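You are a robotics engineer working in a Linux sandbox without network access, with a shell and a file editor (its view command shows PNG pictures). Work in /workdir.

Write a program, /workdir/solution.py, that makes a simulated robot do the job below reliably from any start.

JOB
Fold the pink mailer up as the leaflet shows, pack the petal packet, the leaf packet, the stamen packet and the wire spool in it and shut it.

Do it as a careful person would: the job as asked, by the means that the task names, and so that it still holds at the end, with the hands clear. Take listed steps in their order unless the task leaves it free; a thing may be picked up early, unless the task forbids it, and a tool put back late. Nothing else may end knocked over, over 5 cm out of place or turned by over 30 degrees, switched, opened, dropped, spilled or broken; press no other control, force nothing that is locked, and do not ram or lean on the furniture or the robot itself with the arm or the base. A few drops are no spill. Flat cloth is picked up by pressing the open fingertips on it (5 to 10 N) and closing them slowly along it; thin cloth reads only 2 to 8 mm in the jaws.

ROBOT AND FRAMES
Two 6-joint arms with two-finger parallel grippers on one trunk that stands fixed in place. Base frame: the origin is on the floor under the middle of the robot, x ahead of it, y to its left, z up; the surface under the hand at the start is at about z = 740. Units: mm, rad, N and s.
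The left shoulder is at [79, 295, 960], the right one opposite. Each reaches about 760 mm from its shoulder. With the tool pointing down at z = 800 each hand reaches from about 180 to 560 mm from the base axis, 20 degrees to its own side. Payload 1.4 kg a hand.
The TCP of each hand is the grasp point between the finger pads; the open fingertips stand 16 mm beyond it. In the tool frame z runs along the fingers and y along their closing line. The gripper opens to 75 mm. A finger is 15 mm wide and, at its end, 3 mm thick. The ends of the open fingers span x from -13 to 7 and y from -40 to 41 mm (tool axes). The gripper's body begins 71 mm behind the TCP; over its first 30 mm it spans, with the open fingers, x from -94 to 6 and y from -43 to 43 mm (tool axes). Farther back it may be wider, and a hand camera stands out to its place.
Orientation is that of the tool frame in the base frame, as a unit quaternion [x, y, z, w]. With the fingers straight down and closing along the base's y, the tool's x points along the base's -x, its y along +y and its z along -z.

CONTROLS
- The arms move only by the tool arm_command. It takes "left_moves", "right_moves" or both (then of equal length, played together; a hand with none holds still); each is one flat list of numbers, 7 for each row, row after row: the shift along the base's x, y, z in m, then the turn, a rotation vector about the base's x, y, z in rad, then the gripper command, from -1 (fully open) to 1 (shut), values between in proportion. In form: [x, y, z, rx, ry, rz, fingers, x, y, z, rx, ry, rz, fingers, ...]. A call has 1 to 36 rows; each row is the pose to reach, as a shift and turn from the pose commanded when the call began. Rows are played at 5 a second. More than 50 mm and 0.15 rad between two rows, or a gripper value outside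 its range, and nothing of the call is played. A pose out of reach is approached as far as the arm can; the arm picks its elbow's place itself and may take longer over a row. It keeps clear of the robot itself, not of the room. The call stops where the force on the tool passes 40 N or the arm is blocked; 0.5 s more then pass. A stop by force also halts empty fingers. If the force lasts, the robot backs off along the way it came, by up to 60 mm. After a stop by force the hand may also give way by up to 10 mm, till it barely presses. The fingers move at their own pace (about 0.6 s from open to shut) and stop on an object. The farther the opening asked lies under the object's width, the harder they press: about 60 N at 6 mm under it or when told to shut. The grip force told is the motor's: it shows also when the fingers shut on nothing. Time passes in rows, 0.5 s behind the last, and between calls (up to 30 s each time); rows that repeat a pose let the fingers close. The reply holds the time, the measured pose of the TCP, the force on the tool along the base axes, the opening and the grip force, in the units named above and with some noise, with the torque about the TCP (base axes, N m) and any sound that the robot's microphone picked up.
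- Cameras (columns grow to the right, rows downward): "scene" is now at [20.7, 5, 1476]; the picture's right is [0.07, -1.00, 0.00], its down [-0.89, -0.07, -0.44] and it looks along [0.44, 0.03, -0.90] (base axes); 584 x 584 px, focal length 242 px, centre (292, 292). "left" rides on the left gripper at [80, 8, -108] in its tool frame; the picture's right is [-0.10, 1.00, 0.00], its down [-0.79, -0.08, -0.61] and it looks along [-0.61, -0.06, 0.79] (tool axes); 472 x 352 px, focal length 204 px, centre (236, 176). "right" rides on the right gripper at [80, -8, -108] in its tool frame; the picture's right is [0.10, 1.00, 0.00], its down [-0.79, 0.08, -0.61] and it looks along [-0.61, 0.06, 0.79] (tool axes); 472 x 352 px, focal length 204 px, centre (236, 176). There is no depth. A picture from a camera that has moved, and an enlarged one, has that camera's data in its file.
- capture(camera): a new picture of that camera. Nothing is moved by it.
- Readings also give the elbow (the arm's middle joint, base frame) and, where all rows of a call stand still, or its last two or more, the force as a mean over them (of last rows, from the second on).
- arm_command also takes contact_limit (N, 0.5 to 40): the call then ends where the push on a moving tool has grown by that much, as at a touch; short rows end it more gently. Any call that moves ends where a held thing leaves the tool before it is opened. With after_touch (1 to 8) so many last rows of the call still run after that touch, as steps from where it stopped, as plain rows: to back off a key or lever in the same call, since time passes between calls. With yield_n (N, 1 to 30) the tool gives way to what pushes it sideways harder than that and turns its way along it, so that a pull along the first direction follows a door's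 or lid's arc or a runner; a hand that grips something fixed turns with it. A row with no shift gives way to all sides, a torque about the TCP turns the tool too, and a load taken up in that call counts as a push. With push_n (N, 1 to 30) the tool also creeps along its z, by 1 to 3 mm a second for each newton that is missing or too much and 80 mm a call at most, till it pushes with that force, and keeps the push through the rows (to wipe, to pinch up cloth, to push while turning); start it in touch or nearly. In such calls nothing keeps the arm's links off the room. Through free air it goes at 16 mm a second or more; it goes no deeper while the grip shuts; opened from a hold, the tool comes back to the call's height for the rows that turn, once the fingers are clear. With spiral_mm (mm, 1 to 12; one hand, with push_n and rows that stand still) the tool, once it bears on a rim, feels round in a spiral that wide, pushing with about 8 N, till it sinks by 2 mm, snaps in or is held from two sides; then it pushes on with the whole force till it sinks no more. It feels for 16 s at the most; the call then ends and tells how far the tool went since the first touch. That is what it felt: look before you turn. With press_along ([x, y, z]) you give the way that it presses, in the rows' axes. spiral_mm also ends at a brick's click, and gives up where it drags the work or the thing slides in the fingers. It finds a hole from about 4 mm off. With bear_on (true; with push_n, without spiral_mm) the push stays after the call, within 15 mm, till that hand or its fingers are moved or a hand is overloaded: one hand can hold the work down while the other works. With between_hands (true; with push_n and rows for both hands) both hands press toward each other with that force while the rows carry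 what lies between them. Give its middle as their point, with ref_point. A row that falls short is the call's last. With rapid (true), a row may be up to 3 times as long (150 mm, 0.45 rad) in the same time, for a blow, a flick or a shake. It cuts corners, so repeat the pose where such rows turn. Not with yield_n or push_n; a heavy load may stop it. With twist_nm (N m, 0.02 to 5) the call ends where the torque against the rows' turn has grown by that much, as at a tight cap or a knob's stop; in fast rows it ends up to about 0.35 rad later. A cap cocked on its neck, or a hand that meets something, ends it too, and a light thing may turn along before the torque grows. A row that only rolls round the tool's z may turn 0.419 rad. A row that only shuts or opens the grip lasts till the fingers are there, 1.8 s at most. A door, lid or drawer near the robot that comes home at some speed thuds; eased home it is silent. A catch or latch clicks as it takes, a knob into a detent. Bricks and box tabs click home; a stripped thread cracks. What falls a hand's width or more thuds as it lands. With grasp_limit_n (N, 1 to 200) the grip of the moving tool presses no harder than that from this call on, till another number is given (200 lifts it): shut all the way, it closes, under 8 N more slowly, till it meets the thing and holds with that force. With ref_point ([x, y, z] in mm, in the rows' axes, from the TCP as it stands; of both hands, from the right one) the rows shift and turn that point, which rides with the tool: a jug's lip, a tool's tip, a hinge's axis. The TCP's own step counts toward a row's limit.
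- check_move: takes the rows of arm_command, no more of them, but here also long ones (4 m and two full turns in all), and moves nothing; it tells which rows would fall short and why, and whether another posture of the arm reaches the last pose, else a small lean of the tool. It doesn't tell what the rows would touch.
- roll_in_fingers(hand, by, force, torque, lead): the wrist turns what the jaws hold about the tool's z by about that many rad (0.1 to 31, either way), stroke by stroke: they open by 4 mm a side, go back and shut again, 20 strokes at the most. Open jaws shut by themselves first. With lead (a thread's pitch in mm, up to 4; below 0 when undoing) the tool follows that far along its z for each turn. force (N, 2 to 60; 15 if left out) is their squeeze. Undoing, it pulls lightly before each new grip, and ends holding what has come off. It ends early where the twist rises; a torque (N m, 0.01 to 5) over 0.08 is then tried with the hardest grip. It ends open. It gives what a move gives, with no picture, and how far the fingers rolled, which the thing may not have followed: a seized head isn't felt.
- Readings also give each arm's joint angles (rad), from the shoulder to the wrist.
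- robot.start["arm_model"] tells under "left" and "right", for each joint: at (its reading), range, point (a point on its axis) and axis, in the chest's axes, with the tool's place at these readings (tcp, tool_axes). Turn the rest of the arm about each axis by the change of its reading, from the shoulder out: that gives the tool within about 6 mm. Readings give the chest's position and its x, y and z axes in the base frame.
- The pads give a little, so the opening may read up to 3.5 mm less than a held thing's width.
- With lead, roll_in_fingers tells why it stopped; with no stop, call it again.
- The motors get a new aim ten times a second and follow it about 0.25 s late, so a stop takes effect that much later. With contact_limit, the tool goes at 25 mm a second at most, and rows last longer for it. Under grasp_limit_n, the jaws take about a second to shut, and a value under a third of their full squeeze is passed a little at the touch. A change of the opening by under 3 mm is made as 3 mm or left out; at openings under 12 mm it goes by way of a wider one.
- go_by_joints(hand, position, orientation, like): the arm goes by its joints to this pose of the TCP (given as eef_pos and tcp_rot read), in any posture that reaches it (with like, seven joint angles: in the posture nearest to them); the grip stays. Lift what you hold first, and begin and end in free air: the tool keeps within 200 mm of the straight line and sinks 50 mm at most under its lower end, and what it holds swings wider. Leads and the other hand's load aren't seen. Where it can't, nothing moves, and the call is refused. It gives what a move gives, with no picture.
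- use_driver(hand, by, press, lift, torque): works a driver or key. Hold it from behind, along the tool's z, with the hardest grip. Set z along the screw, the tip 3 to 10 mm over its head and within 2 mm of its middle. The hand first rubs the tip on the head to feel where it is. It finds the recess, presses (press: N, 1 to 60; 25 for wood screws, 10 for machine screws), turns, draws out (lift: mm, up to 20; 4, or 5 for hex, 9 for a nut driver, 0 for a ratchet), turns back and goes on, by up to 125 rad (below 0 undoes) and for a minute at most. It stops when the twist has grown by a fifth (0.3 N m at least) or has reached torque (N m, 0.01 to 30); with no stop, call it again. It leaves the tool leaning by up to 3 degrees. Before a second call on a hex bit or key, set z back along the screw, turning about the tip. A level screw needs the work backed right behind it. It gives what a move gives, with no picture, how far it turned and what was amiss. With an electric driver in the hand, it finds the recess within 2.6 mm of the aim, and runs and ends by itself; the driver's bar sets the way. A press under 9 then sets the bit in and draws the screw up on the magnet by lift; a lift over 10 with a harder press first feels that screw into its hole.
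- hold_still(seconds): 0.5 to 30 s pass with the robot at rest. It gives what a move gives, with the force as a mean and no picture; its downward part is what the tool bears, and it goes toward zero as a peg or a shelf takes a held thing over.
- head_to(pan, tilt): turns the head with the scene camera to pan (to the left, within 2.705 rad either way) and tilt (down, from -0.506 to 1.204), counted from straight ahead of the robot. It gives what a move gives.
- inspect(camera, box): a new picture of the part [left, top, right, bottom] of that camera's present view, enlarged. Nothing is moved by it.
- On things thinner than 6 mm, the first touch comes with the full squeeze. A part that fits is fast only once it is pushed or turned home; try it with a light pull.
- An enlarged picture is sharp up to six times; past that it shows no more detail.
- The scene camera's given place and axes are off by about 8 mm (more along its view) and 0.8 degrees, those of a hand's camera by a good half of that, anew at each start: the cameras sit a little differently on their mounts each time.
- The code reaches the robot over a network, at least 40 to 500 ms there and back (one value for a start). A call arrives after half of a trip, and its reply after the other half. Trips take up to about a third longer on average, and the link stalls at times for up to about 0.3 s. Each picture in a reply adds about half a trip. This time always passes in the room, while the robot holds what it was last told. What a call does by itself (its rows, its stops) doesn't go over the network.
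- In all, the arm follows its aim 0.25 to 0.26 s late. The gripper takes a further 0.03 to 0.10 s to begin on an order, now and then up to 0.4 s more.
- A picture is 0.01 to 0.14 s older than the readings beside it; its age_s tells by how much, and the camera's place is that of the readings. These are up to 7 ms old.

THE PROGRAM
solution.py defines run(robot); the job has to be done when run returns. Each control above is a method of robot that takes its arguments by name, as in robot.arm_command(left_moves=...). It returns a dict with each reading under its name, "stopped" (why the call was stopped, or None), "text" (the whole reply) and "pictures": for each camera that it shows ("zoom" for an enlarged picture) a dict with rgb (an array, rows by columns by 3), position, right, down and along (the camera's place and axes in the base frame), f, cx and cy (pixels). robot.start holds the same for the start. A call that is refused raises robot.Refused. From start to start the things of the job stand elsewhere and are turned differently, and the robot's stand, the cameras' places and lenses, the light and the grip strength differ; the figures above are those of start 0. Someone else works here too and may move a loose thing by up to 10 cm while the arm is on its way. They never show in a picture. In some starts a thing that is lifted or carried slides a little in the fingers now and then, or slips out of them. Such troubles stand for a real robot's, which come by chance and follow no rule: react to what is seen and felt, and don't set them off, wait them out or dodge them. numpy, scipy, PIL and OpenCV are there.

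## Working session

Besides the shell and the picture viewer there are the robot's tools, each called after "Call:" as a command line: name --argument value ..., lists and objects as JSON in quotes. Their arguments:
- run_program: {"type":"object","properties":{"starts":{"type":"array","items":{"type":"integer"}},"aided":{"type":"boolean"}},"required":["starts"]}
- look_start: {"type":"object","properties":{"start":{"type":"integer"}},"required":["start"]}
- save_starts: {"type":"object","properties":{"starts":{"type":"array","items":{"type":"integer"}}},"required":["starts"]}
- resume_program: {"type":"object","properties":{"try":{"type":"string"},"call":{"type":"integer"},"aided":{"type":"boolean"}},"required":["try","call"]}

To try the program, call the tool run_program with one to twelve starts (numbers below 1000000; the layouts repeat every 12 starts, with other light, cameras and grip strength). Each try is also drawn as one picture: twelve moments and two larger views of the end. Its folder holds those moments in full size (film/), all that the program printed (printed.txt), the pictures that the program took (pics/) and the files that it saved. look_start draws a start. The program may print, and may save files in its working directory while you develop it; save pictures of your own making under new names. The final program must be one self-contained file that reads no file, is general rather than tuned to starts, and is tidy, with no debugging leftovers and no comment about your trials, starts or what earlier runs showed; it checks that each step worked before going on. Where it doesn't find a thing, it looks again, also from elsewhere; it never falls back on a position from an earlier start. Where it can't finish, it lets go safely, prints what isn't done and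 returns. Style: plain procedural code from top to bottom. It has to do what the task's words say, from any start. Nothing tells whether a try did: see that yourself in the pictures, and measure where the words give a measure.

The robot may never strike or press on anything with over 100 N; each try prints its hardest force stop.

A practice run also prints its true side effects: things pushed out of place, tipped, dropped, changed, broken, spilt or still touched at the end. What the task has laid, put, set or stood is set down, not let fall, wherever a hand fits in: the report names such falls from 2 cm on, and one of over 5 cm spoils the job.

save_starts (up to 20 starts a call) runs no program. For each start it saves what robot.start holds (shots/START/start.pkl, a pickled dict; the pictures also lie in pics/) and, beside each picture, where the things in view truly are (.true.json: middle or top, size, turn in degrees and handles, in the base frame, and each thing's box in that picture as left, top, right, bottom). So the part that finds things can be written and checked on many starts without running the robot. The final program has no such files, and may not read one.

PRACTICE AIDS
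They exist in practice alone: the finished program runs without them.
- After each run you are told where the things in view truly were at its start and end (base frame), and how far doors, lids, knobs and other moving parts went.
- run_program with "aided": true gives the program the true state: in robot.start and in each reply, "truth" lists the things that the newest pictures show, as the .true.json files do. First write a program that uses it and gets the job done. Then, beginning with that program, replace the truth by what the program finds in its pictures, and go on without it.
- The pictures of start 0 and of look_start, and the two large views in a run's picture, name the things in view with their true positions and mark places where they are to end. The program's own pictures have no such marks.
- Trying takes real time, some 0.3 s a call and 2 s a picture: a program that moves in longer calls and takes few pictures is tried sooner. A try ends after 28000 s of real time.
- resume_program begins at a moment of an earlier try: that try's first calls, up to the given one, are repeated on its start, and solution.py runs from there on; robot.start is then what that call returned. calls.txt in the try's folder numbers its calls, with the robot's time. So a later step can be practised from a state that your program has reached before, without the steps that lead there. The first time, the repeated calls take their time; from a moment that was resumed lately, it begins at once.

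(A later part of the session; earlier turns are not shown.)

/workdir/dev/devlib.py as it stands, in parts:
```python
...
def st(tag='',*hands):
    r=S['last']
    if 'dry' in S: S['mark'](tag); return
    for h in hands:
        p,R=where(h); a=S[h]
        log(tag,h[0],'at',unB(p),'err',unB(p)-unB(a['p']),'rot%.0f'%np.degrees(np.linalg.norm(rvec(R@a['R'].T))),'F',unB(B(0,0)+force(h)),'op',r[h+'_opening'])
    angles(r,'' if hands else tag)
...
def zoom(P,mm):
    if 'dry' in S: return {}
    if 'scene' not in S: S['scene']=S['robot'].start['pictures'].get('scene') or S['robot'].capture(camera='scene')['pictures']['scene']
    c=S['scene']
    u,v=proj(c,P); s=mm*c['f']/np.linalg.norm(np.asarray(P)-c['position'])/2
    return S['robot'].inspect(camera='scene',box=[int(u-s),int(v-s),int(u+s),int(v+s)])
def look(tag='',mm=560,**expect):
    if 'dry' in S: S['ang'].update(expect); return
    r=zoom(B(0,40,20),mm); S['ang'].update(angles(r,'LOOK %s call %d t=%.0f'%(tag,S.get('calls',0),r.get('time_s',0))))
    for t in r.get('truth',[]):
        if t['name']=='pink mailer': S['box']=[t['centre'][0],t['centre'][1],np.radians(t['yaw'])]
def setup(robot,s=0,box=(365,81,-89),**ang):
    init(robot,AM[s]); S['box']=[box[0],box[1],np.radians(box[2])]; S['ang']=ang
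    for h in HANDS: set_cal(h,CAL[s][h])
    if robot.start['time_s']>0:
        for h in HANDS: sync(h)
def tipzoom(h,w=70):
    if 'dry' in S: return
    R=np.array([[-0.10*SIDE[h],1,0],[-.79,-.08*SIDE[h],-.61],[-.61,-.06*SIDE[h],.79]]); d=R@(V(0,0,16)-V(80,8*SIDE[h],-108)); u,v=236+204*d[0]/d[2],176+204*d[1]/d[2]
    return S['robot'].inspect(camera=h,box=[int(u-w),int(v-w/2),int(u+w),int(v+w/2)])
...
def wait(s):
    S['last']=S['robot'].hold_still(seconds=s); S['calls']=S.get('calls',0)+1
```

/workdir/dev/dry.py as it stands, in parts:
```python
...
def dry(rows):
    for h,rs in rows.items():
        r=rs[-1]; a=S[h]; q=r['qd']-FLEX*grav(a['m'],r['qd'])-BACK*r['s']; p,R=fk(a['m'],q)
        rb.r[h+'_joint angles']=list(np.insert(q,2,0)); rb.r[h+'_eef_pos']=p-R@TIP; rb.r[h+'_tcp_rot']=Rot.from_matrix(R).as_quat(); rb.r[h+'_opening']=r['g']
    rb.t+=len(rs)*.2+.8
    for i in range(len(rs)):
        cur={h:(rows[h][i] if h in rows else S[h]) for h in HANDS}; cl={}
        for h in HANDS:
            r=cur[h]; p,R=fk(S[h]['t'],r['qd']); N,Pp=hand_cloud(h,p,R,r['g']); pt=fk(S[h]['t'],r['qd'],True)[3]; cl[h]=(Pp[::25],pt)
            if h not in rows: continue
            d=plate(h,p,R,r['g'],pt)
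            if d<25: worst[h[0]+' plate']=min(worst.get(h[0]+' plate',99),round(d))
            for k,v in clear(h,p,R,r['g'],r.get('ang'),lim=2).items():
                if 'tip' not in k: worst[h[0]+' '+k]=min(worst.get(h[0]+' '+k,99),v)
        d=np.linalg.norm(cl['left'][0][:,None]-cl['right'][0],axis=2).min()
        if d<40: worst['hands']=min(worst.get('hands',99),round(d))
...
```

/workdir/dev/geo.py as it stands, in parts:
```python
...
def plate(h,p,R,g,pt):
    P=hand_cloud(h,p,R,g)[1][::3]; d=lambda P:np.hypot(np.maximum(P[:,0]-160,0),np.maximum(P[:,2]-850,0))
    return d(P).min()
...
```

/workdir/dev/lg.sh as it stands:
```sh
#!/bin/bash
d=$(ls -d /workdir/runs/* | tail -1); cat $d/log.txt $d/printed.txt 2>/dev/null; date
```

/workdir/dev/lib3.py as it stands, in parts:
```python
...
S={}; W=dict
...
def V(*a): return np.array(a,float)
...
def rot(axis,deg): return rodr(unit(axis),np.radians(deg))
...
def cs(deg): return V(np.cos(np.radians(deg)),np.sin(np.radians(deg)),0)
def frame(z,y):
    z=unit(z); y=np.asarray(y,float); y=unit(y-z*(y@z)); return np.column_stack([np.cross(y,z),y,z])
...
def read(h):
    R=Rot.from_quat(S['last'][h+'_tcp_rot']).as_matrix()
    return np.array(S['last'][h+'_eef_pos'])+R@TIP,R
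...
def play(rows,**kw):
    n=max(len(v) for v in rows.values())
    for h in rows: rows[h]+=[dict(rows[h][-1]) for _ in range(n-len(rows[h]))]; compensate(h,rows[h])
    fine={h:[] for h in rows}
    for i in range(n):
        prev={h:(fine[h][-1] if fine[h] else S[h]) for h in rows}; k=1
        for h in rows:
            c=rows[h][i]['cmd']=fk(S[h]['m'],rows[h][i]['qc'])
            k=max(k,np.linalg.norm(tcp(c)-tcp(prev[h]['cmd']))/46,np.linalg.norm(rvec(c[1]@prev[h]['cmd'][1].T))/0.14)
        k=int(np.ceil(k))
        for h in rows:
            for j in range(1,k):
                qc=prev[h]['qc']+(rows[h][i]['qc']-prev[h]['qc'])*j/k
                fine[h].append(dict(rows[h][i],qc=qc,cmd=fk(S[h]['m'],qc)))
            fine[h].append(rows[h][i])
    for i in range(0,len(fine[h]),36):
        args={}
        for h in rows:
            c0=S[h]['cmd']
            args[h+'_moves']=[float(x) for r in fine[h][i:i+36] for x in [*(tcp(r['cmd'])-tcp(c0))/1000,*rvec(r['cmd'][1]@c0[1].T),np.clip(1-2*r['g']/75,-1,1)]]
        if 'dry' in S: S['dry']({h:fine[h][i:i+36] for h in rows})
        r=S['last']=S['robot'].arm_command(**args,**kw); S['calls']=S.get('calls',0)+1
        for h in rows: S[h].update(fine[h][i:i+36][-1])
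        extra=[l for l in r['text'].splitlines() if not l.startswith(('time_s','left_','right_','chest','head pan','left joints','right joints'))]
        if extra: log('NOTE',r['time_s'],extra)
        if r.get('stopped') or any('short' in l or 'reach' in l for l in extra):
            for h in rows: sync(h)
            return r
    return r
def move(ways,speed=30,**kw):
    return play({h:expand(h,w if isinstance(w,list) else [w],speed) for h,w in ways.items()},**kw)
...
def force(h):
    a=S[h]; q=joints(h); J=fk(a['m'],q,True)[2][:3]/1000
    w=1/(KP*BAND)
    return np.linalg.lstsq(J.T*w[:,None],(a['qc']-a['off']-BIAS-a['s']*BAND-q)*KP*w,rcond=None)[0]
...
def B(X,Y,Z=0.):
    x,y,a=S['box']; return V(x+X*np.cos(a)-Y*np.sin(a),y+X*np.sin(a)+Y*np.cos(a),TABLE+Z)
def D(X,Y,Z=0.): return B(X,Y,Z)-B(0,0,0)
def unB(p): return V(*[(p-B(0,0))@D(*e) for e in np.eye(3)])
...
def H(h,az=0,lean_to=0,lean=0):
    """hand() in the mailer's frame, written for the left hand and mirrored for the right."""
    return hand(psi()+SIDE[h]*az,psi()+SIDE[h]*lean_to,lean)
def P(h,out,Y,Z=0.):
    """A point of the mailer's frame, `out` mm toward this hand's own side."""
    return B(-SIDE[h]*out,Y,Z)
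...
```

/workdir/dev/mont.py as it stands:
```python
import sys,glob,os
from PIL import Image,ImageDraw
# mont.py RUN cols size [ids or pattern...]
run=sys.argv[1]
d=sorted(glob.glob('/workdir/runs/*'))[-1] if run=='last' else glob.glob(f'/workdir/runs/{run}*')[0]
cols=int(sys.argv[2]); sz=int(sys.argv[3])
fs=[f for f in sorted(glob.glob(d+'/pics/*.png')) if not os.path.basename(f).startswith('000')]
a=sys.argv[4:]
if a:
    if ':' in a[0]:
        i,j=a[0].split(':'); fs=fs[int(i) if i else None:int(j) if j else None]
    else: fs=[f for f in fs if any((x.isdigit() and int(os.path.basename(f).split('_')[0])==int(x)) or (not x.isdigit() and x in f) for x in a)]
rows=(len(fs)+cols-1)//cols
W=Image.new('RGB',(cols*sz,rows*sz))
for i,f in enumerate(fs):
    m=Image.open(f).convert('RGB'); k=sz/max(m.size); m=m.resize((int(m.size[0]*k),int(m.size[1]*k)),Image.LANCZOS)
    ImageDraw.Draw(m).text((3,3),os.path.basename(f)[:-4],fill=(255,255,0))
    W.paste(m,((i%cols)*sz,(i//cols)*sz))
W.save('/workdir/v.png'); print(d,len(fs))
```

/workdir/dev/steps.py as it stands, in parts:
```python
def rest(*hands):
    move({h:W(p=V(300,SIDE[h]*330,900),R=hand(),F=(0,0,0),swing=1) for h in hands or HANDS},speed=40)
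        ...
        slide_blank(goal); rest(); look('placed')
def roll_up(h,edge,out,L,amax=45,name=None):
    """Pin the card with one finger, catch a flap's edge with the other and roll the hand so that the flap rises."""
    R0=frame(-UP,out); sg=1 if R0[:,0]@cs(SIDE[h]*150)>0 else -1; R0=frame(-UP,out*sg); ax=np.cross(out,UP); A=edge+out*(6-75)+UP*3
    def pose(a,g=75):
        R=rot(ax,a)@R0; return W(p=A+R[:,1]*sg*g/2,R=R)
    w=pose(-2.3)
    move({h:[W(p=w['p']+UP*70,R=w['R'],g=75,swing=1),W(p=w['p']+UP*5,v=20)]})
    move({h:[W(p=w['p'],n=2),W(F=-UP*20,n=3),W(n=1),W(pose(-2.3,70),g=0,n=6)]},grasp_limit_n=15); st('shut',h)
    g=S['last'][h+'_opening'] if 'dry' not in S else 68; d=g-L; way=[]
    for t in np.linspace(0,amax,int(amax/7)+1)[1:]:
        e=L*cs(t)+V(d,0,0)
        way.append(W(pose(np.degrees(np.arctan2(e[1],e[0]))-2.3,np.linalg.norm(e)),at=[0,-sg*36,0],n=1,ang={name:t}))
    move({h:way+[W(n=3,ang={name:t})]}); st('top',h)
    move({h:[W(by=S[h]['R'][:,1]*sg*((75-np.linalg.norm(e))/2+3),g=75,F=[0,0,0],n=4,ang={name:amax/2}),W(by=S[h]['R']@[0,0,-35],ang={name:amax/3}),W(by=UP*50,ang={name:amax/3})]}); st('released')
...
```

```bash
cd /workdir/dev
python3 - <<'E'
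s=open('steps.py').read()
s=s[:s.index('def roll_up')]
s+='''def roll_up(h,edge,out,L,amax=45,name=None,meanwhile=None):
    """Pin the card with one finger, catch a flap's edge with the other and roll the hand so that the flap rises."""
    R0=frame(-UP,out); sg=1 if R0[:,0]@cs(SIDE[h]*150)>0 else -1; R0=frame(-UP,out*sg); ax=np.cross(out,UP); A=edge+out*(7-75)+UP*3
    def pose(a,g=75):
        R=rot(ax,a)@R0; return W(p=A+R[:,1]*sg*g/2,R=R)
    w=pose(-2.3)
    move({h:[W(p=w['p']+UP*80,R=w['R'],g=75,swing=1),W(p=w['p']+UP*5,v=20)]})
    move({h:[W(p=w['p'],n=2),W(F=-UP*20,n=3),W(n=1),W(pose(-2.3,70),g=0,n=6)]},grasp_limit_n=15); st('shut',h); tipzoom(h)
    g=S['last'][h+'_opening'] if 'dry' not in S else 68; d=g-L; way=[]
    for t in np.linspace(0,amax,int(amax/7)+1)[1:]:
        e=L*cs(t)+V(d,0,0)
        way.append(W(pose(np.degrees(np.arctan2(e[1],e[0]))-2.3,np.linalg.norm(e)),at=[0,-sg*36,0],n=1,ang={name:t}))
    move({h:way+[W(n=3,ang={name:t})],**({OTHER[h]:[W(n=len(way)+1)]+meanwhile} if meanwhile else {})}); st('top',h)
    move({h:[W(by=S[h]['R'][:,1]*sg*((75-np.linalg.norm(e))/2+3),g=75,F=[0,0,0],n=4,ang={name:amax/2}),W(by=S[h]['R']@[0,0,-35],ang={name:amax/3}),W(by=UP*50,ang={name:amax/3})]}); st('released')
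def arc(hinge,way,t,r,off):
    """(across, height) of a point r mm out on a wall folded by t degrees and `off` mm behind it."""
    c,s=cs(t)[:2]; return hinge+way*(r*c+off*s),1.5+r*s-off*c
def hold(k,p,R,rise=70):
    move({k:[W(p=p+UP*rise,R=R,g=0,swing=1),W(p=p+UP*5,v=20),W(p=p+UP*2,n=2),W(F=-UP*22,n=3)]})
def back_wall(h):
    k=OTHER[h]; K=h[0].upper(); R=H(h,0,90,50)
    move({h:[W(p=P(h,160,155,70),R=R,g=0,swing=1),W(p=P(h,160,155,12),v=20)]}); st('ready',h)
    roll_up(k,P(k,117,116),D(0,1),59.5,28,'back',[W(p=P(h,72,150,12),n=5,ang={'wing'+K:60,'back':15})])
    S['ang'].update({'wing'+K:60,'back':12}); hold(k,P(k,15,-25,3),H(k,60,180,27)); st('hold',h,k)
    def way(ts): return [W(p=P(h,72,*arc(56.5,1,t,np.interp(t,[15,100,145],[92,78,62]),7)),v=12,ang={'wing'+K:45,'back':t,'lid':min(0,110-t)}) for t in ts]
    for ts in((25,40,55,70,85,100),(110,120,130),(138,145)): move({h:way(ts)}); st(ts[-1],h,k)
    zoom(B(0,0,60),400); wait(6); st('held',h,k)
    move({h:way((130,115,100,85,70))+[W(by=P(h,90,0)-P(h,0,0),ang={})]}); st('off',h)
    move({k:[W(F=(0,0,0),n=2),W(by=UP*80,ang={'back':86,'lid':-15})]})
def front_wall(h):
    k=OTHER[h]; K=h[0].upper(); R=H(h,0,90,50)
    move({h:[W(p=P(h,162,-104,70),R=R,g=0,swing=1),W(p=P(h,162,-104,8),v=20)]}); st('ready',h)
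    roll_up(k,P(k,55,-118),D(0,-1),61.5,28,'front',[W(p=P(h,76,-104,8),n=5,ang={'frontear'+K:60,'front':25})])
    S['ang'].update({'frontear'+K:60,'front':15}); hold(k,P(k,15,22,3),H(k,60,170,15)); st('hold',h,k)
    def way(ts): return [W(p=P(h,76,*arc(-56.5,-1,t,48,7)),v=12,ang={'frontear'+K:45,'front':t}) for t in ts]
    for ts in((35,50,65,80,100),(110,120,130),(138,145)): move({h:way(ts)}); st(ts[-1],h,k)
    zoom(B(0,0,60),400); wait(6); st('held',h,k)
    move({h:way((130,115,100,85,70))+[W(by=UP*80,ang={})]}); st('off',h)
    move({k:[W(F=(0,0,0),n=2),W(by=UP*90,ang={'front':86})]})
'''
open('steps.py','w').write(s)
E
cat > e13.py <<'E'
def run(robot):
    setup(robot,box=(385,-3,-78)); rest()
    back_wall('right'); rest(); look('K',back=86,lid=-15,wingR=30)
    front_wall('right'); rest(); look('F',front=86,frontearR=30)
E
./mk.sh lib3.py cal_const.py card.py devlib.py steps.py e13.py; python3 dry.py hold 145 2>&1
```

```text
UNREACHABLE right [ 549.1 -142.9  816.9] 7 7 [ 0.5 16.   3.  14.8  7.7  1.3]
UNREACHABLE right [ 561.6 -133.5  812.8] 81 13 [ 0.5 14.6  3.  13.2  7.2  2. ]
Traceback (most recent call last):
  File "/workdir/dev/dry.py", line 45, in <module>
    run(rb); mark('end')
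    ~~~^^^^
  File "<string>", line 292, in run
  File "<string>", line 272, in back_wall
  File "<string>", line 135, in move
  File "/workdir/dev/dry.py", line 37, in expand
    rs=_e(h,[w],speed)
  File "<string>", line 94, in expand
AssertionError
```

```bash
cd /workdir/dev; sed -i "s/back_wall('right')/back_wall('left')/; s/wingR=30/wingL=30/" e13.py; ./mk.sh lib3.py cal_const.py card.py devlib.py steps.py e13.py; python3 dry.py hold 145 2>&1
```

```text
ready t=7 n=2 {}
shut t=15 n=4 {}
top t=18 n=5 {'l lid/fing': -3, 'l wingL/fing': -25, 'l wingL/body': 0}
released t=21 n=6 {}
hold t=31 n=8 {}
100 t=36 n=9 {'l lid/fing': -3, 'l wingL/fing': -26, 'l wingL/body': -9}
130 t=38 n=10 {}
145 t=40 n=11 {}
held t=46 n=11 {}
off t=52 n=12 {'l lid/fing': -3, 'l wingL/fing': -26, 'l wingL/body': -6}
ready t=62 n=15 {}
shut t=70 n=17 {}
top t=73 n=18 {'r front/fing': -7, 'r frontearR/fing': -25}
released t=76 n=19 {}
hold t=84 n=20 {'l lid/body': -46, 'l tuck/body': -16, 'l wingL/body': -4, 'l wingL/fing': 1}
100 t=87 n=21 {'r front/fing': -3, 'r frontearR/fing': -16}
130 t=90 n=22 {'r front/fing': 0, 'r frontearR/fing': 1}
145 t=91 n=23 {'r wingR/fing': -7, 'r wingR/body': -14}
held t=97 n=23 {}
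off t=101 n=24 {'r front/fing': -3, 'r frontearR/fing': -5, 'hands': 26}
end t=108 n=26 {'l lid/body': -45, 'l wingL/fing': 1, 'l wingL/body': -4, 'hands': 25}
```

```bash
cd /workdir/dev; python3 - <<'E'
s=open('steps.py').read()
s=s.replace('''def hold(k,p,R,rise=70):
    move({k:[W(p=p+UP*rise,R=R,g=0,swing=1),''','''def hold(k,p,R,via=(0,0,70)):
    move({k:[W(p=p+D(*via),R=R,g=0,swing=1),''')
s=s.replace("hold(k,P(k,15,22,3),H(k,60,170,15))","hold(k,P(k,15,22,3),H(k,60,175,18),(0,-40,70))")
s=s.replace("W(by=UP*90,ang={'front':86})","W(by=D(0,-35,90),ang={'front':86})")
s=s.replace("W(p=P(h,76,*arc(-56.5,-1,t,48,7)),v=12,","W(p=P(h,76,*arc(-56.5,-1,t,48,7)),R=H(h,np.interp(t,[80,135],[0,30]),np.interp(t,[80,135],[90,120]),50),v=12,")
open('steps.py','w').write(s)
E
./mk.sh lib3.py cal_const.py card.py devlib.py steps.py e13.py; python3 dry.py hold 145 2>&1 | tail -8
```

```text
released t=76 n=19 {}
hold t=84 n=20 {'l lid/body': -43}
100 t=87 n=21 {'r front/fing': -3, 'r frontearR/fing': -16, 'hands': 37}
130 t=90 n=22 {'hands': 34, 'r frontearR/fing': 1}
145 t=91 n=23 {'hands': 34}
held t=97 n=23 {}
off t=103 n=24 {'hands': 24, 'r front/fing': -3, 'r frontearR/fing': -5}
end t=111 n=26 {'l lid/body': -42, 'hands': 20}
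```

Call:
resume_program --try "014_start0" --call 18 --aided true

```text
start 0: the program ran to its end; ended at 147 s after 39 calls; force stops 1, the hardest at 40 N; side effects: none; picture: runs/018_start0/film.png
truly, at the start (base frame, mm): pink mailer middle [365.0, 81.0, 741.0], turned -89.0 degrees; petal packet middle [385.0, 404.0, 749.0], turned -99.0 degrees; pink mailer inside top [369.0, 81.0, 743.0], turned -89.0 degrees; leaf packet middle [489.0, 312.0, 748.0], turned 140.0 degrees; stamen packet middle [276.0, -341.0, 748.0], turned 123.0 degrees; wire spool middle [445.0, -329.0, 748.0], turned -89.0 degrees; pink mailer left outer wall middle [362.0, 211.0, 741.0], turned to -0.0 degrees (shut 90.0, open 0.0); pink mailer left wall top middle [361.0, 246.0, 741.0], turned to 0.0 degrees (shut 90.0, open 0.0); pink mailer left front ear middle [276.0, 199.0, 741.0], turned to -0.0 degrees (shut 90.0, open 0.0); pink mailer left inner wall middle [361.0, 280.0, 741.0], turned to 0.0 degrees (shut 90.0, open 0.0); pink mailer left back ear middle [449.0, 203.0, 741.0], turned to 0.0 degrees (shut 90.0, open 0.0); pink mailer right front ear middle [282.0, -41.0, 741.0], turned to -0.0 degrees (shut 90.0, open 0.0); pink mailer front wall middle [278.0, 79.0, 741.0], turned to 0.0 degrees (shut 90.0, open 0.0); pink mailer right wall top middle [369.0, -84.0, 741.0], turned to 0.0 degrees (shut 90.0, open 0.0); pink mailer right outer wall middle [368.0, -49.0, 741.0], turned to -0.0 degrees (shut 90.0, open 0.0); pink mailer right inner wall middle [370.0, -118.0, 741.0], turned to 0.0 degrees (shut 90.0, open 0.0)
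truly, at the end (base frame, mm): pink mailer middle [387.0, -2.0, 745.0], turned -78.0 degrees; petal packet middle [385.0, 404.0, 749.0], turned -99.0 degrees; pink mailer inside top [391.0, -1.0, 746.0], turned -78.0 degrees; leaf packet middle [489.0, 312.0, 748.0], turned 140.0 degrees; stamen packet middle [276.0, -341.0, 748.0], turned 123.0 degrees; wire spool middle [445.0, -329.0, 748.0], turned -89.0 degrees; pink mailer left inner wall middle [344.0, 193.0, 746.0], turned to -0.0 degrees (shut 90.0, open 0.0); pink mailer left wall top middle [351.0, 159.0, 745.0], turned to -0.0 degrees (shut 90.0, open 0.0); pink mailer right inner wall middle [430.0, -196.0, 745.0], turned to -0.0 degrees (shut 90.0, open 0.0); pink mailer right front ear middle [329.0, -137.0, 755.0], turned to -0.7 degrees (shut 90.0, open 0.0); pink mailer right wall top middle [422.0, -163.0, 745.0], turned to 0.2 degrees (shut 90.0, open 0.0); pink mailer left outer wall middle [359.0, 125.0, 745.0], turned to 0.3 degrees (shut 90.0, open 0.0); pink mailer left front ear middle [277.0, 97.0, 755.0], turned to 0.0 degrees (shut 90.0, open 0.0); pink mailer right outer wall middle [415.0, -129.0, 745.0], turned to 0.0 degrees (shut 90.0, open 0.0); pink mailer left back ear middle [445.0, 134.0, 742.0], turned to 0.2 degrees (shut 90.0, open 0.0); pink mailer left lid wing middle [534.0, 144.0, 742.0], turned to 0.0 degrees (shut 90.0, open 0.0)
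truly, parts that move: pink mailer left outer wall turns from 90 (shut) to 0 (open) degrees: -0 at the start, -0 to 0.4 on the way, 0.3 at the end; pink mailer left wall top turns from 90 (shut) to 0 (open) degrees: 0 at the start, 0 to 0 on the way, -0 at the end; pink mailer left front ear turns from 90 (shut) to 0 (open) degrees: -0 at the start, -0 to -0 on the way, 0 at the end; pink mailer left inner wall turns from 90 (shut) to 0 (open) degrees: 0 at the start, 0 to 0 on the way, -0 at the end; pink mailer left back ear turns from 90 (shut) to 0 (open) degrees: 0 at the start, 0 to 0.2 on the way, 0.2 at the end; pink mailer right front ear turns from 90 (shut) to 0 (open) degrees: -0 at the start, -0.7 to 9.6 on the way, -0.7 at the end; pink mailer front wall turns from 90 (shut) to 0 (open) degrees: 0 at the start, 0 to 11.5 on the way, 9.2 at the end; pink mailer right wall top turns from 90 (shut) to 0 (open) degrees: 0 at the start, 0 to 0.3 on the way, 0.2 at the end
```

```bash
cd /workdir/dev; ./lg.sh; cd ..; python3 dev/mont.py last 4 380
```

```text
ready l at [-160.2  154.2   14.6] err [-0.2 -0.8  2.6] rot0 F [-0.1 -0.1  0.3] op 0.0
      [([385.0, -3.0, 741.0], -78.0, 0)]
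shut r at [114.3  83.5  -3.9] err [-2.7  0.6 -5.5] rot1 F [  0.    0.4 -21.5] op 65.1
      [([387.0, -3.0, 742.0], -78.0, 0)]
top r at [113.9  65.9   2.7] err [ -3.1 -11.7 -13.1] rot3 F [  0.4   1.1 -16.5] op 25.5
     lid=-2 back=4 [([388.0, -3.0, 742.0], -77.0, 0)]
    released  [([387.0, -4.0, 745.0], -78.0, 3)]
NOTE 66.0 ["right hand out of reach, approached as far as the arm can: row 33 (row 33: the arm would meet the robot's body; short by 11.0 mm and 0.035 rad)"]
hold l at [-68.9 149.7  13.6] err [ 3.1 -0.3  1.6] rot0 F [-1.1  0.1  0.6] op 0.0
hold r at [ 17.8 -30.1   1.2] err [0. 0. 0.] rot0 F [-0.2  0.1 -1.9] op 0.0
      [([387.0, -4.0, 741.0], -78.0, 0)]
100 l at [-72.6  48.6  76.8] err [-0.6 -1.2 -2.7] rot1 F [0.  0.2 0.4] op 0.0
100 r at [ 17.6 -29.8   2. ] err [-0.2  0.3  0.8] rot0 F [-0.3  0.3 -2.4] op 0.0
      
130 l at [-72.3  15.5  57.5] err [-0.3 -3.1 -0. ] rot1 F [0.  0.7 0.4] op 0.0
130 r at [ 17.6 -29.8   2. ] err [-0.2  0.3  0.8] rot0 F [-0.3  0.3 -2.4] op 0.0
      
145 l at [-74.2   4.9  41.1] err [-2.2 -4.8 -1.7] rot1 F [0.6 0.6 0. ] op 0.0
145 r at [ 17.6 -29.8   2. ] err [-0.2  0.3  0.8] rot0 F [-0.3  0.3 -2.4] op 0.0
      
held l at [-73.2   5.2  40.8] err [-1.2 -4.5 -2. ] rot1 F [-0.3  0.4  0.4] op 0.0
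held r at [ 17.6 -29.8   2. ] err [-0.2  0.3  0.8] rot0 F [-0.3  0.3 -2.4] op 0.0
      
off l at [-163.2   90.2   74.1] err [-1.2 -1.2 -2.9] rot1 F [0.1 0.2 0.5] op 0.0
      
    LOOK K call 14 t=0  [([387.0, -4.0, 744.0], -78.0, 3)]
ready r at [ 163.5 -105.6    6.5] err [ 1.5 -1.6 -1.5] rot1 F [-0.5  0.2  0.2] op 0.0
      
shut l at [-57.6 -88.4  -1.9] err [-2.6 -3.4 -3.5] rot1 F [  0.3   0.4 -21.8] op 66.2
      [([385.0, -4.0, 741.0], -78.0, 0)]
NOTE 107.4 ['stops so far: 1, the hardest at 40 N', 'stopped in row 10 (left hand): the force on the tool passed its limit at 40 N (the readings are from after the stop); the commanded pose is now the measured one']
top l at [-59.  -84.4  15.9] err [-0.2 -0.1  0.1] rot0 F [-0.1 -0.  -0.2] op 62.4
     front=11 [([386.0, -2.0, 741.0], -78.0, 0)]
NOTE 112.4 ['stops so far: 1, the hardest at 40 N']
    released  [([386.0, -2.0, 743.0], -77.0, 1)]
NOTE 119.5 ['stops so far: 1, the hardest at 40 N']
hold r at [ 138.7 -111.5    6.5] err [0. 0. 0.] rot0 F [0.  0.1 0.1] op 0.0
hold l at [-19.1  18.4  -0.3] err [-4.1 -3.6 -5.3] rot1 F [  1.8   2.9 -23.4] op 0.0
      [([386.0, -2.0, 741.0], -77.0, 0)]
NOTE 123.7 ['stops so far: 1, the hardest at 40 N']
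100 r at [ 75.6 -57.6  50.3] err [-0.4 -2.6  0.3] rot1 F [-0.1  0.6 -0.1] op 0.0
100 l at [-20.   17.6  -1.6] err [-5.  -4.4 -6.6] rot1 F [  1.7   2.8 -22.9] op 0.0
     front=9 [([386.0, -2.0, 741.0], -78.0, 0)]
NOTE 125.5 ['stops so far: 1, the hardest at 40 N']
130 r at [ 75.5 -31.   44. ] err [-0.5  0.   1.3] rot0 F [-0.5  0.7 -0.5] op 0.0
130 l at [-20.   17.6  -1.6] err [-5.  -4.4 -6.6] rot1 F [  1.7   2.8 -22.9] op 0.0
      
NOTE 126.9 ['stops so far: 1, the hardest at 40 N']
145 r at [ 75.6 -23.2  34.4] err [-0.4 -2.  -0.3] rot1 F [-0.3  0.8 -0. ] op 0.0
145 l at [-20.   17.6  -1.6] err [-5.  -4.4 -6.6] rot1 F [  1.7   2.8 -22.9] op 0.0
      
held r at [ 74.7 -19.4  35.2] err [-1.3  1.8  0.4] rot0 F [ 1.  -0.1  1. ] op 0.0
held l at [-19.7  17.9  -1.5] err [-4.7 -4.1 -6.5] rot1 F [  1.6   2.7 -22.8] op 0.0
      [([387.0, -2.0, 741.0], -78.0, 0)]
NOTE 138.4 ['stops so far: 1, the hardest at 40 N']
off r at [ 75.  -80.2 122.2] err [-1.  -0.7 -2. ] rot0 F [1.2 0.1 1.2] op 0.0
      
NOTE 141.2 ['stops so far: 1, the hardest at 40 N']
NOTE 146.1 ['stops so far: 1, the hardest at 40 N']
    LOOK F call 27 t=0  [([387.0, -2.0, 745.0], -78.0, 4)]
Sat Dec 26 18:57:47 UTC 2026
/workdir/runs/018_start0 8
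```

View /workdir/v.png

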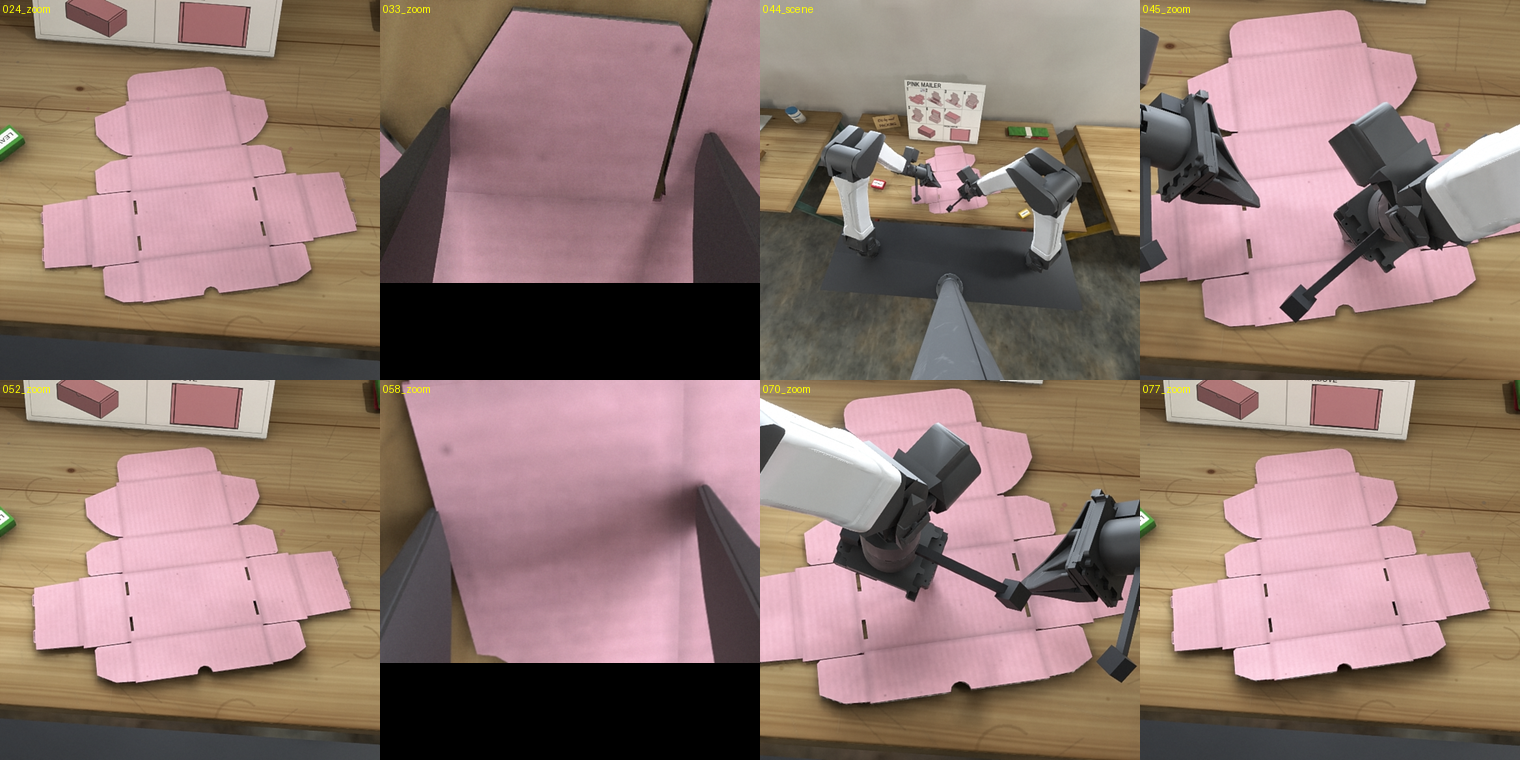

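```bash
cd /workdir/dev
python3 - <<'E'
s=open('lib3.py').read()
s=s.replace("'left joints','right joints'))]","'left joints','right joints','stops so far'))]")
open('lib3.py','w').write(s)
s=open('devlib.py').read()
s=s.replace("'F',unB(B(0,0)+force(h)),'op'","'F',unB(B(0,0)+force(h)),'W%.0f'%np.linalg.norm(r[h+'_wrist_force']),'op'")
open('devlib.py','w').write(s)
s=open('dry.py').read()
s=s.replace("d=plate(h,p,R,r['g'],pt)","d=plate(h,*r['cmd'],r['g'],pt)")
open('dry.py','w').write(s)
s=open('steps.py').read()
s=s[:s.index('def roll_up')]
s+='''def roll_up(h,edge,out,L,amax=45,name=None,meanwhile=None):
    """Pin the card with one finger, catch a flap's edge with the other and roll the hand so that the flap rises."""
    R0=frame(-UP,out); sg=1 if R0[:,0]@cs(SIDE[h]*150)>0 else -1; R0=frame(-UP,out*sg); ax=np.cross(out,UP); A=edge+out*(7-75)+UP*3
    def pose(a,g=75):
        R=rot(ax,a)@R0; return W(p=A+R[:,1]*sg*g/2,R=R)
    w=pose(-2.3)
    move({h:[W(p=w['p']+UP*80,R=w['R'],g=75,swing=1),W(p=w['p']+UP*5,v=20)]})
    move({h:[W(p=w['p'],n=2),W(F=-UP*14,n=3),W(n=1),W(pose(-2.3,70),g=0,n=6)]},grasp_limit_n=10); st('shut',h); tipzoom(h)
    g=S['last'][h+'_opening'] if 'dry' not in S else 68; d=g-L; way=[]
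    for t in np.linspace(0,amax,int(amax/7.5)+1)[1:]:
        e=L*cs(t)+V(d,0,0)
        way.append(W(pose(np.degrees(np.arctan2(e[1],e[0]))-2.3,np.linalg.norm(e)),at=[0,-sg*36,0],n=1,ang={name:t}))
    move({h:way+[W(n=3,ang={name:t})],**({OTHER[h]:[W(n=len(way))]+meanwhile} if meanwhile else {})}); st('top',h,OTHER[h])
    move({h:[W(by=S[h]['R'][:,1]*sg*((75-np.linalg.norm(e))/2+3),g=75,F=[0,0,0],n=4,ang={name:amax/2}),W(by=S[h]['R']@[0,0,-35],ang={name:amax/3}),W(by=UP*50,ang={name:amax/3})]}); st('released')
def arc(hinge,way,t,r,off):
    """(across, height) of a point r mm out on a wall folded by t degrees and `off` mm behind it."""
    c,s=cs(t)[:2]; return hinge+way*(r*c+off*s),1.5+r*s-off*c
def hold(k,p,R,via=(0,0,70)):
    move({k:[W(p=p+D(*via),R=R,g=0,swing=1),W(p=p+UP*5,v=20),W(p=p+UP*2,n=2),W(F=-UP*16,n=3)]})
def touch_table(h,p,R):
    move({h:[W(p=p+UP*70,R=R,g=0,swing=1),W(p=p+UP*8,v=20),W(p=p+UP*2,n=2),W(F=-UP*1.5,n=2)]})
def back_wall(h):
    k=OTHER[h]; K=h[0].upper(); R=H(h,0,90,50); inward=P(h,0,0)-P(h,1,0)
    touch_table(h,P(h,152,172),R); st('ready',h)
    roll_up(k,P(k,115,116.2),D(0,1),59.5,16,'back',[W(p=P(h,110,172,2),F=inward-UP,n=3,ang={'wing'+K:60,'back':10}),W(p=P(h,95,165,12),F=(0,0,0),n=1,ang={'wing'+K:60,'back':10}),W(p=P(h,72,150,16),n=2,ang={'wing'+K:60,'back':15})])
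    S['ang'].update({'wing'+K:60,'back':12}); hold(k,P(k,15,-25,3),H(k,20,170,25)); st('hold',h,k); zoom(B(0,0,60),400)
    def way(ts): return [W(p=P(h,72,*arc(56.5,1,t,np.interp(t,[15,100,145],[92,78,62]),7)),v=12,ang={'wing'+K:45,'back':t,'lid':min(0,110-t)}) for t in ts]
    for ts in((25,40,55,70,85,100),(110,120,130),(138,145)): move({h:way(ts)}); st(ts[-1],h,k)
    zoom(B(0,0,60),400); wait(6); st('held',h,k)
    move({h:way((130,115,100,85,70))+[W(by=P(h,90,0)-P(h,0,0),ang={})]}); st('off',h)
    move({k:[W(F=(0,0,0),n=2),W(by=UP*80,ang={'back':86,'lid':-15})]})
def front_wall(h):
    k=OTHER[h]; K=h[0].upper(); R=H(h,0,90,50); inward=P(h,0,0)-P(h,1,0)
    touch_table(h,P(h,156,-102),R); st('ready',h)
    roll_up(k,P(k,55,-118),D(0,-1),61.5,18,'front',[W(p=P(h,116,-102,2),F=inward-UP,n=3,ang={'frontear'+K:60,'front':18}),W(p=P(h,100,-102,8),F=(0,0,0),n=1,ang={'frontear'+K:60,'front':18}),W(p=P(h,76,-104,10),n=2,ang={'frontear'+K:60,'front':25})])
    S['ang'].update({'frontear'+K:60,'front':15}); hold(k,P(k,15,22,3),H(k,10,150,18),(0,-40,70)); st('hold',h,k); zoom(B(0,0,60),400)
    def way(ts): return [W(p=P(h,76,*arc(-56.5,-1,t,48,7)),R=H(h,np.interp(t,[80,135],[0,30]),np.interp(t,[80,135],[90,120]),50),v=12,ang={'frontear'+K:45,'front':t}) for t in ts]
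    for ts in((35,50,65,80,100),(110,120,130),(138,145)): move({h:way(ts)}); st(ts[-1],h,k)
    zoom(B(0,0,60),400); wait(6); st('held',h,k)
    move({h:way((130,115,100,85,70))+[W(by=UP*80,ang={})]}); st('off',h)
    move({k:[W(F=(0,0,0),n=2),W(by=D(0,-35,90),ang={'front':86})]})
'''
open('steps.py','w').write(s)
E
./mk.sh lib3.py cal_const.py card.py devlib.py steps.py e13.py; python3 dry.py hold 145 2>&1
```

```text
ready t=8 n=2 {}
shut t=16 n=4 {}
top t=19 n=5 {'l lid/fing': -3, 'l wingL/fing': -27}
released t=22 n=6 {}
hold t=29 n=7 {'r plate': 11}
100 t=34 n=8 {'l lid/fing': -3, 'l wingL/body': -9, 'l wingL/fing': -26}
130 t=36 n=9 {}
145 t=38 n=10 {}
held t=44 n=10 {}
off t=50 n=11 {'l lid/fing': -3, 'l wingL/fing': -26, 'l wingL/body': -6}
ready t=61 n=14 {'r plate': 21}
shut t=68 n=16 {}
top t=71 n=17 {'r front/fing': -6, 'r frontearR/fing': -25}
released t=74 n=18 {}
hold t=81 n=19 {'l lid/body': -55, 'l lid/fing': -54, 'l wingL/body': -20, 'l back/fing': 0}
100 t=84 n=20 {'r front/fing': -3, 'r frontearR/fing': -16}
130 t=86 n=21 {'r frontearR/fing': 1}
145 t=88 n=22 {}
held t=94 n=22 {}
off t=100 n=23 {'r front/fing': -3, 'r frontearR/fing': -5}
end t=106 n=25 {'l back/fing': 0, 'l lid/body': -55, 'l lid/fing': -36, 'l wingL/body': -19}
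```

View /workdir/v.png

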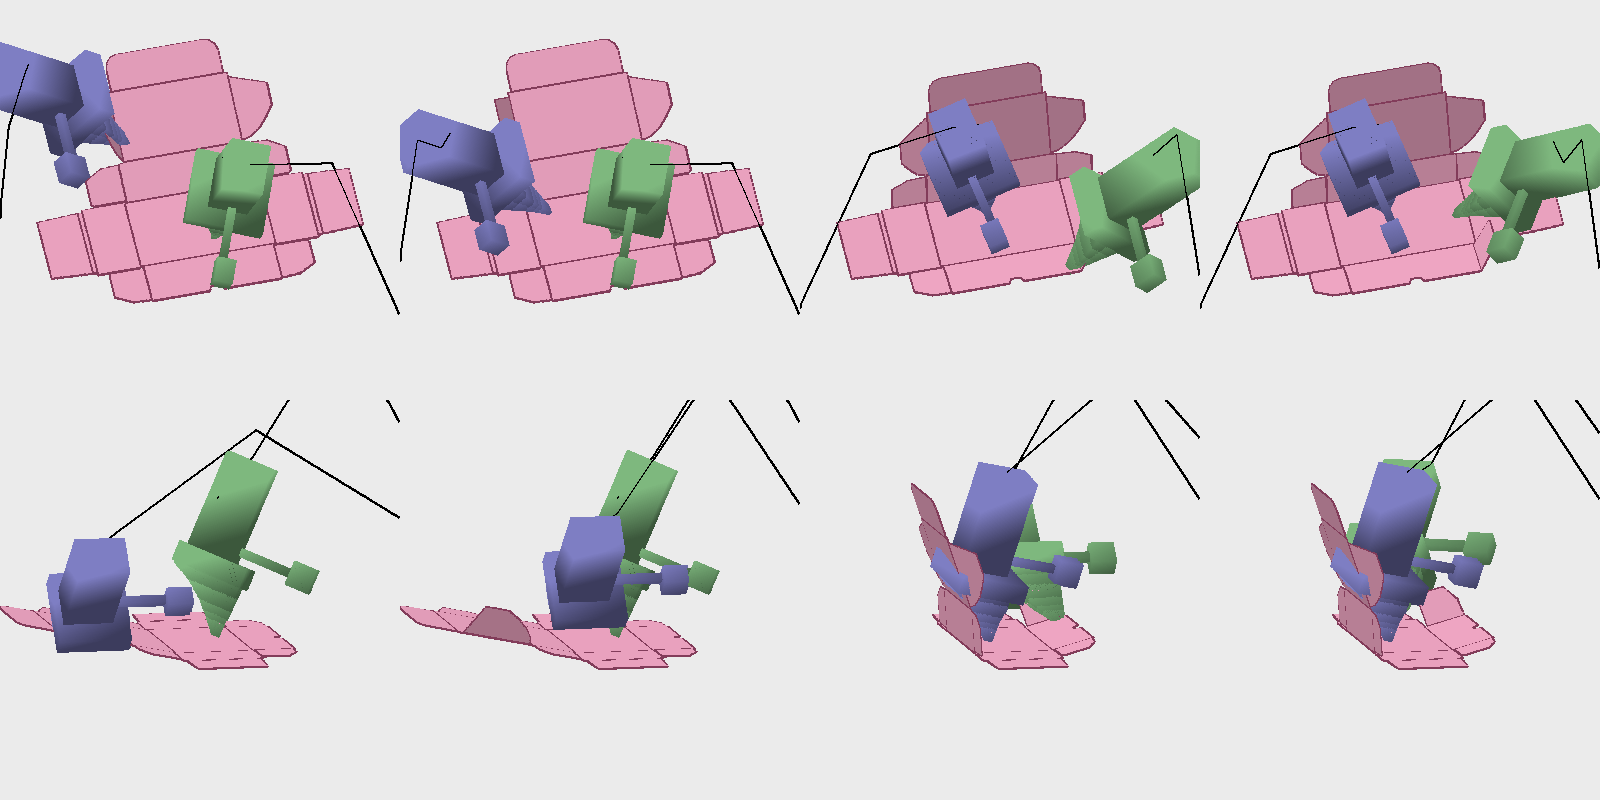

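```bash
cd /workdir/dev; sed -i "s/hold(k,P(k,15,-25,3),H(k,20,170,25))/hold(k,P(k,30,-25,3),H(k,-90,180,25))/; s/hold(k,P(k,15,22,3),H(k,10,150,18),(0,-40,70))/hold(k,P(k,25,22,3),H(k,-90,180,18),(0,-40,70))/" steps.py; ./mk.sh lib3.py cal_const.py card.py devlib.py steps.py e13.py; python3 dry.py 2>&1
```

```text
ready t=8 n=2 {}
shut t=16 n=4 {}
top t=19 n=5 {'l lid/fing': -3, 'l wingL/fing': -27}
released t=22 n=6 {}
hold t=27 n=7 {}
100 t=32 n=8 {'l lid/fing': -3, 'l wingL/fing': -26, 'l wingL/body': -9}
130 t=34 n=9 {}
145 t=36 n=10 {}
held t=42 n=10 {}
off t=48 n=11 {'l lid/fing': -3, 'l wingL/fing': -26, 'l wingL/body': -6}
ready t=59 n=14 {}
shut t=67 n=16 {}
top t=69 n=17 {'r front/fing': -6, 'r frontearR/fing': -25}
released t=73 n=18 {}
hold t=77 n=19 {'hands': 32}
100 t=80 n=20 {'hands': 23, 'r front/fing': -3, 'r frontearR/fing': -16}
130 t=83 n=21 {'hands': 23, 'r frontearR/fing': 1}
145 t=84 n=22 {'hands': 28}
held t=90 n=22 {}
off t=96 n=23 {'hands': 23, 'r front/fing': -3, 'r frontearR/fing': -5}
end t=102 n=25 {'hands': 15}
```

Call:
resume_program --try "014_start0" --call 18 --aided true

```text
start 0: the program ran to its end; ended at 141 s after 42 calls; force stops 2, the hardest at 40 N; side effects: none; picture: runs/019_start0/film.png
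truly, at the start (base frame, mm): pink mailer middle [365.0, 81.0, 741.0], turned -89.0 degrees; petal packet middle [385.0, 404.0, 749.0], turned -99.0 degrees; pink mailer inside top [369.0, 81.0, 743.0], turned -89.0 degrees; leaf packet middle [489.0, 312.0, 748.0], turned 140.0 degrees; stamen packet middle [276.0, -341.0, 748.0], turned 123.0 degrees; wire spool middle [445.0, -329.0, 748.0], turned -89.0 degrees; pink mailer left outer wall middle [362.0, 211.0, 741.0], turned to -0.0 degrees (shut 90.0, open 0.0); pink mailer left wall top middle [361.0, 246.0, 741.0], turned to 0.0 degrees (shut 90.0, open 0.0); pink mailer left front ear middle [276.0, 199.0, 741.0], turned to -0.0 degrees (shut 90.0, open 0.0); pink mailer left inner wall middle [361.0, 280.0, 741.0], turned to 0.0 degrees (shut 90.0, open 0.0); pink mailer left back ear middle [449.0, 203.0, 741.0], turned to 0.0 degrees (shut 90.0, open 0.0); pink mailer right front ear middle [282.0, -41.0, 741.0], turned to -0.0 degrees (shut 90.0, open 0.0); pink mailer front wall middle [278.0, 79.0, 741.0], turned to 0.0 degrees (shut 90.0, open 0.0); pink mailer right wall top middle [369.0, -84.0, 741.0], turned to 0.0 degrees (shut 90.0, open 0.0); pink mailer right outer wall middle [368.0, -49.0, 741.0], turned to -0.0 degrees (shut 90.0, open 0.0); pink mailer right inner wall middle [370.0, -118.0, 741.0], turned to 0.0 degrees (shut 90.0, open 0.0)
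truly, at the end (base frame, mm): pink mailer middle [408.0, 10.0, 742.0], turned -86.0 degrees; petal packet middle [385.0, 404.0, 749.0], turned -99.0 degrees; pink mailer inside top [412.0, 10.0, 743.0], turned -86.0 degrees; leaf packet middle [489.0, 312.0, 748.0], turned 140.0 degrees; stamen packet middle [276.0, -341.0, 748.0], turned 123.0 degrees; wire spool middle [445.0, -329.0, 748.0], turned -89.0 degrees; pink mailer right inner wall middle [421.0, -189.0, 742.0], turned to 0.0 degrees (shut 90.0, open 0.0); pink mailer left inner wall middle [395.0, 208.0, 742.0], turned to -0.0 degrees (shut 90.0, open 0.0); pink mailer right wall top middle [419.0, -155.0, 742.0], turned to 0.2 degrees (shut 90.0, open 0.0); pink mailer left wall top middle [397.0, 174.0, 742.0], turned to -0.0 degrees (shut 90.0, open 0.0); pink mailer right front ear middle [330.0, -116.0, 744.0], turned to 0.8 degrees (shut 90.0, open 0.0); pink mailer left outer wall middle [400.0, 139.0, 742.0], turned to 0.1 degrees (shut 90.0, open 0.0); pink mailer right outer wall middle [417.0, -120.0, 742.0], turned to 0.2 degrees (shut 90.0, open 0.0); pink mailer left front ear middle [314.0, 124.0, 743.0], turned to 0.1 degrees (shut 90.0, open 0.0); pink mailer left back ear middle [487.0, 135.0, 742.0], turned to 0.3 degrees (shut 90.0, open 0.0); pink mailer right back ear middle [503.0, -104.0, 742.0], turned to 0.2 degrees (shut 90.0, open 0.0)
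truly, parts that move: pink mailer left outer wall turns from 90 (shut) to 0 (open) degrees: -0 at the start, -0 to 0.3 on the way, 0.1 at the end; pink mailer left wall top turns from 90 (shut) to 0 (open) degrees: 0 at the start, 0 to 0 on the way, -0 at the end; pink mailer left front ear turns from 90 (shut) to 0 (open) degrees: -0 at the start, -0 to 0.1 on the way, 0.1 at the end; pink mailer left inner wall turns from 90 (shut) to 0 (open) degrees: 0 at the start, 0 to 0 on the way, -0 at the end; pink mailer left back ear turns from 90 (shut) to 0 (open) degrees: 0 at the start, 0 to 0.3 on the way, 0.3 at the end; pink mailer right front ear turns from 90 (shut) to 0 (open) degrees: -0 at the start, -0 to 3.2 on the way, 0.8 at the end; pink mailer front wall turns from 90 (shut) to 0 (open) degrees: 0 at the start, 0 to 3.4 on the way, 3.4 at the end; pink mailer right wall top turns from 90 (shut) to 0 (open) degrees: 0 at the start, 0 to 0.3 on the way, 0.2 at the end
```

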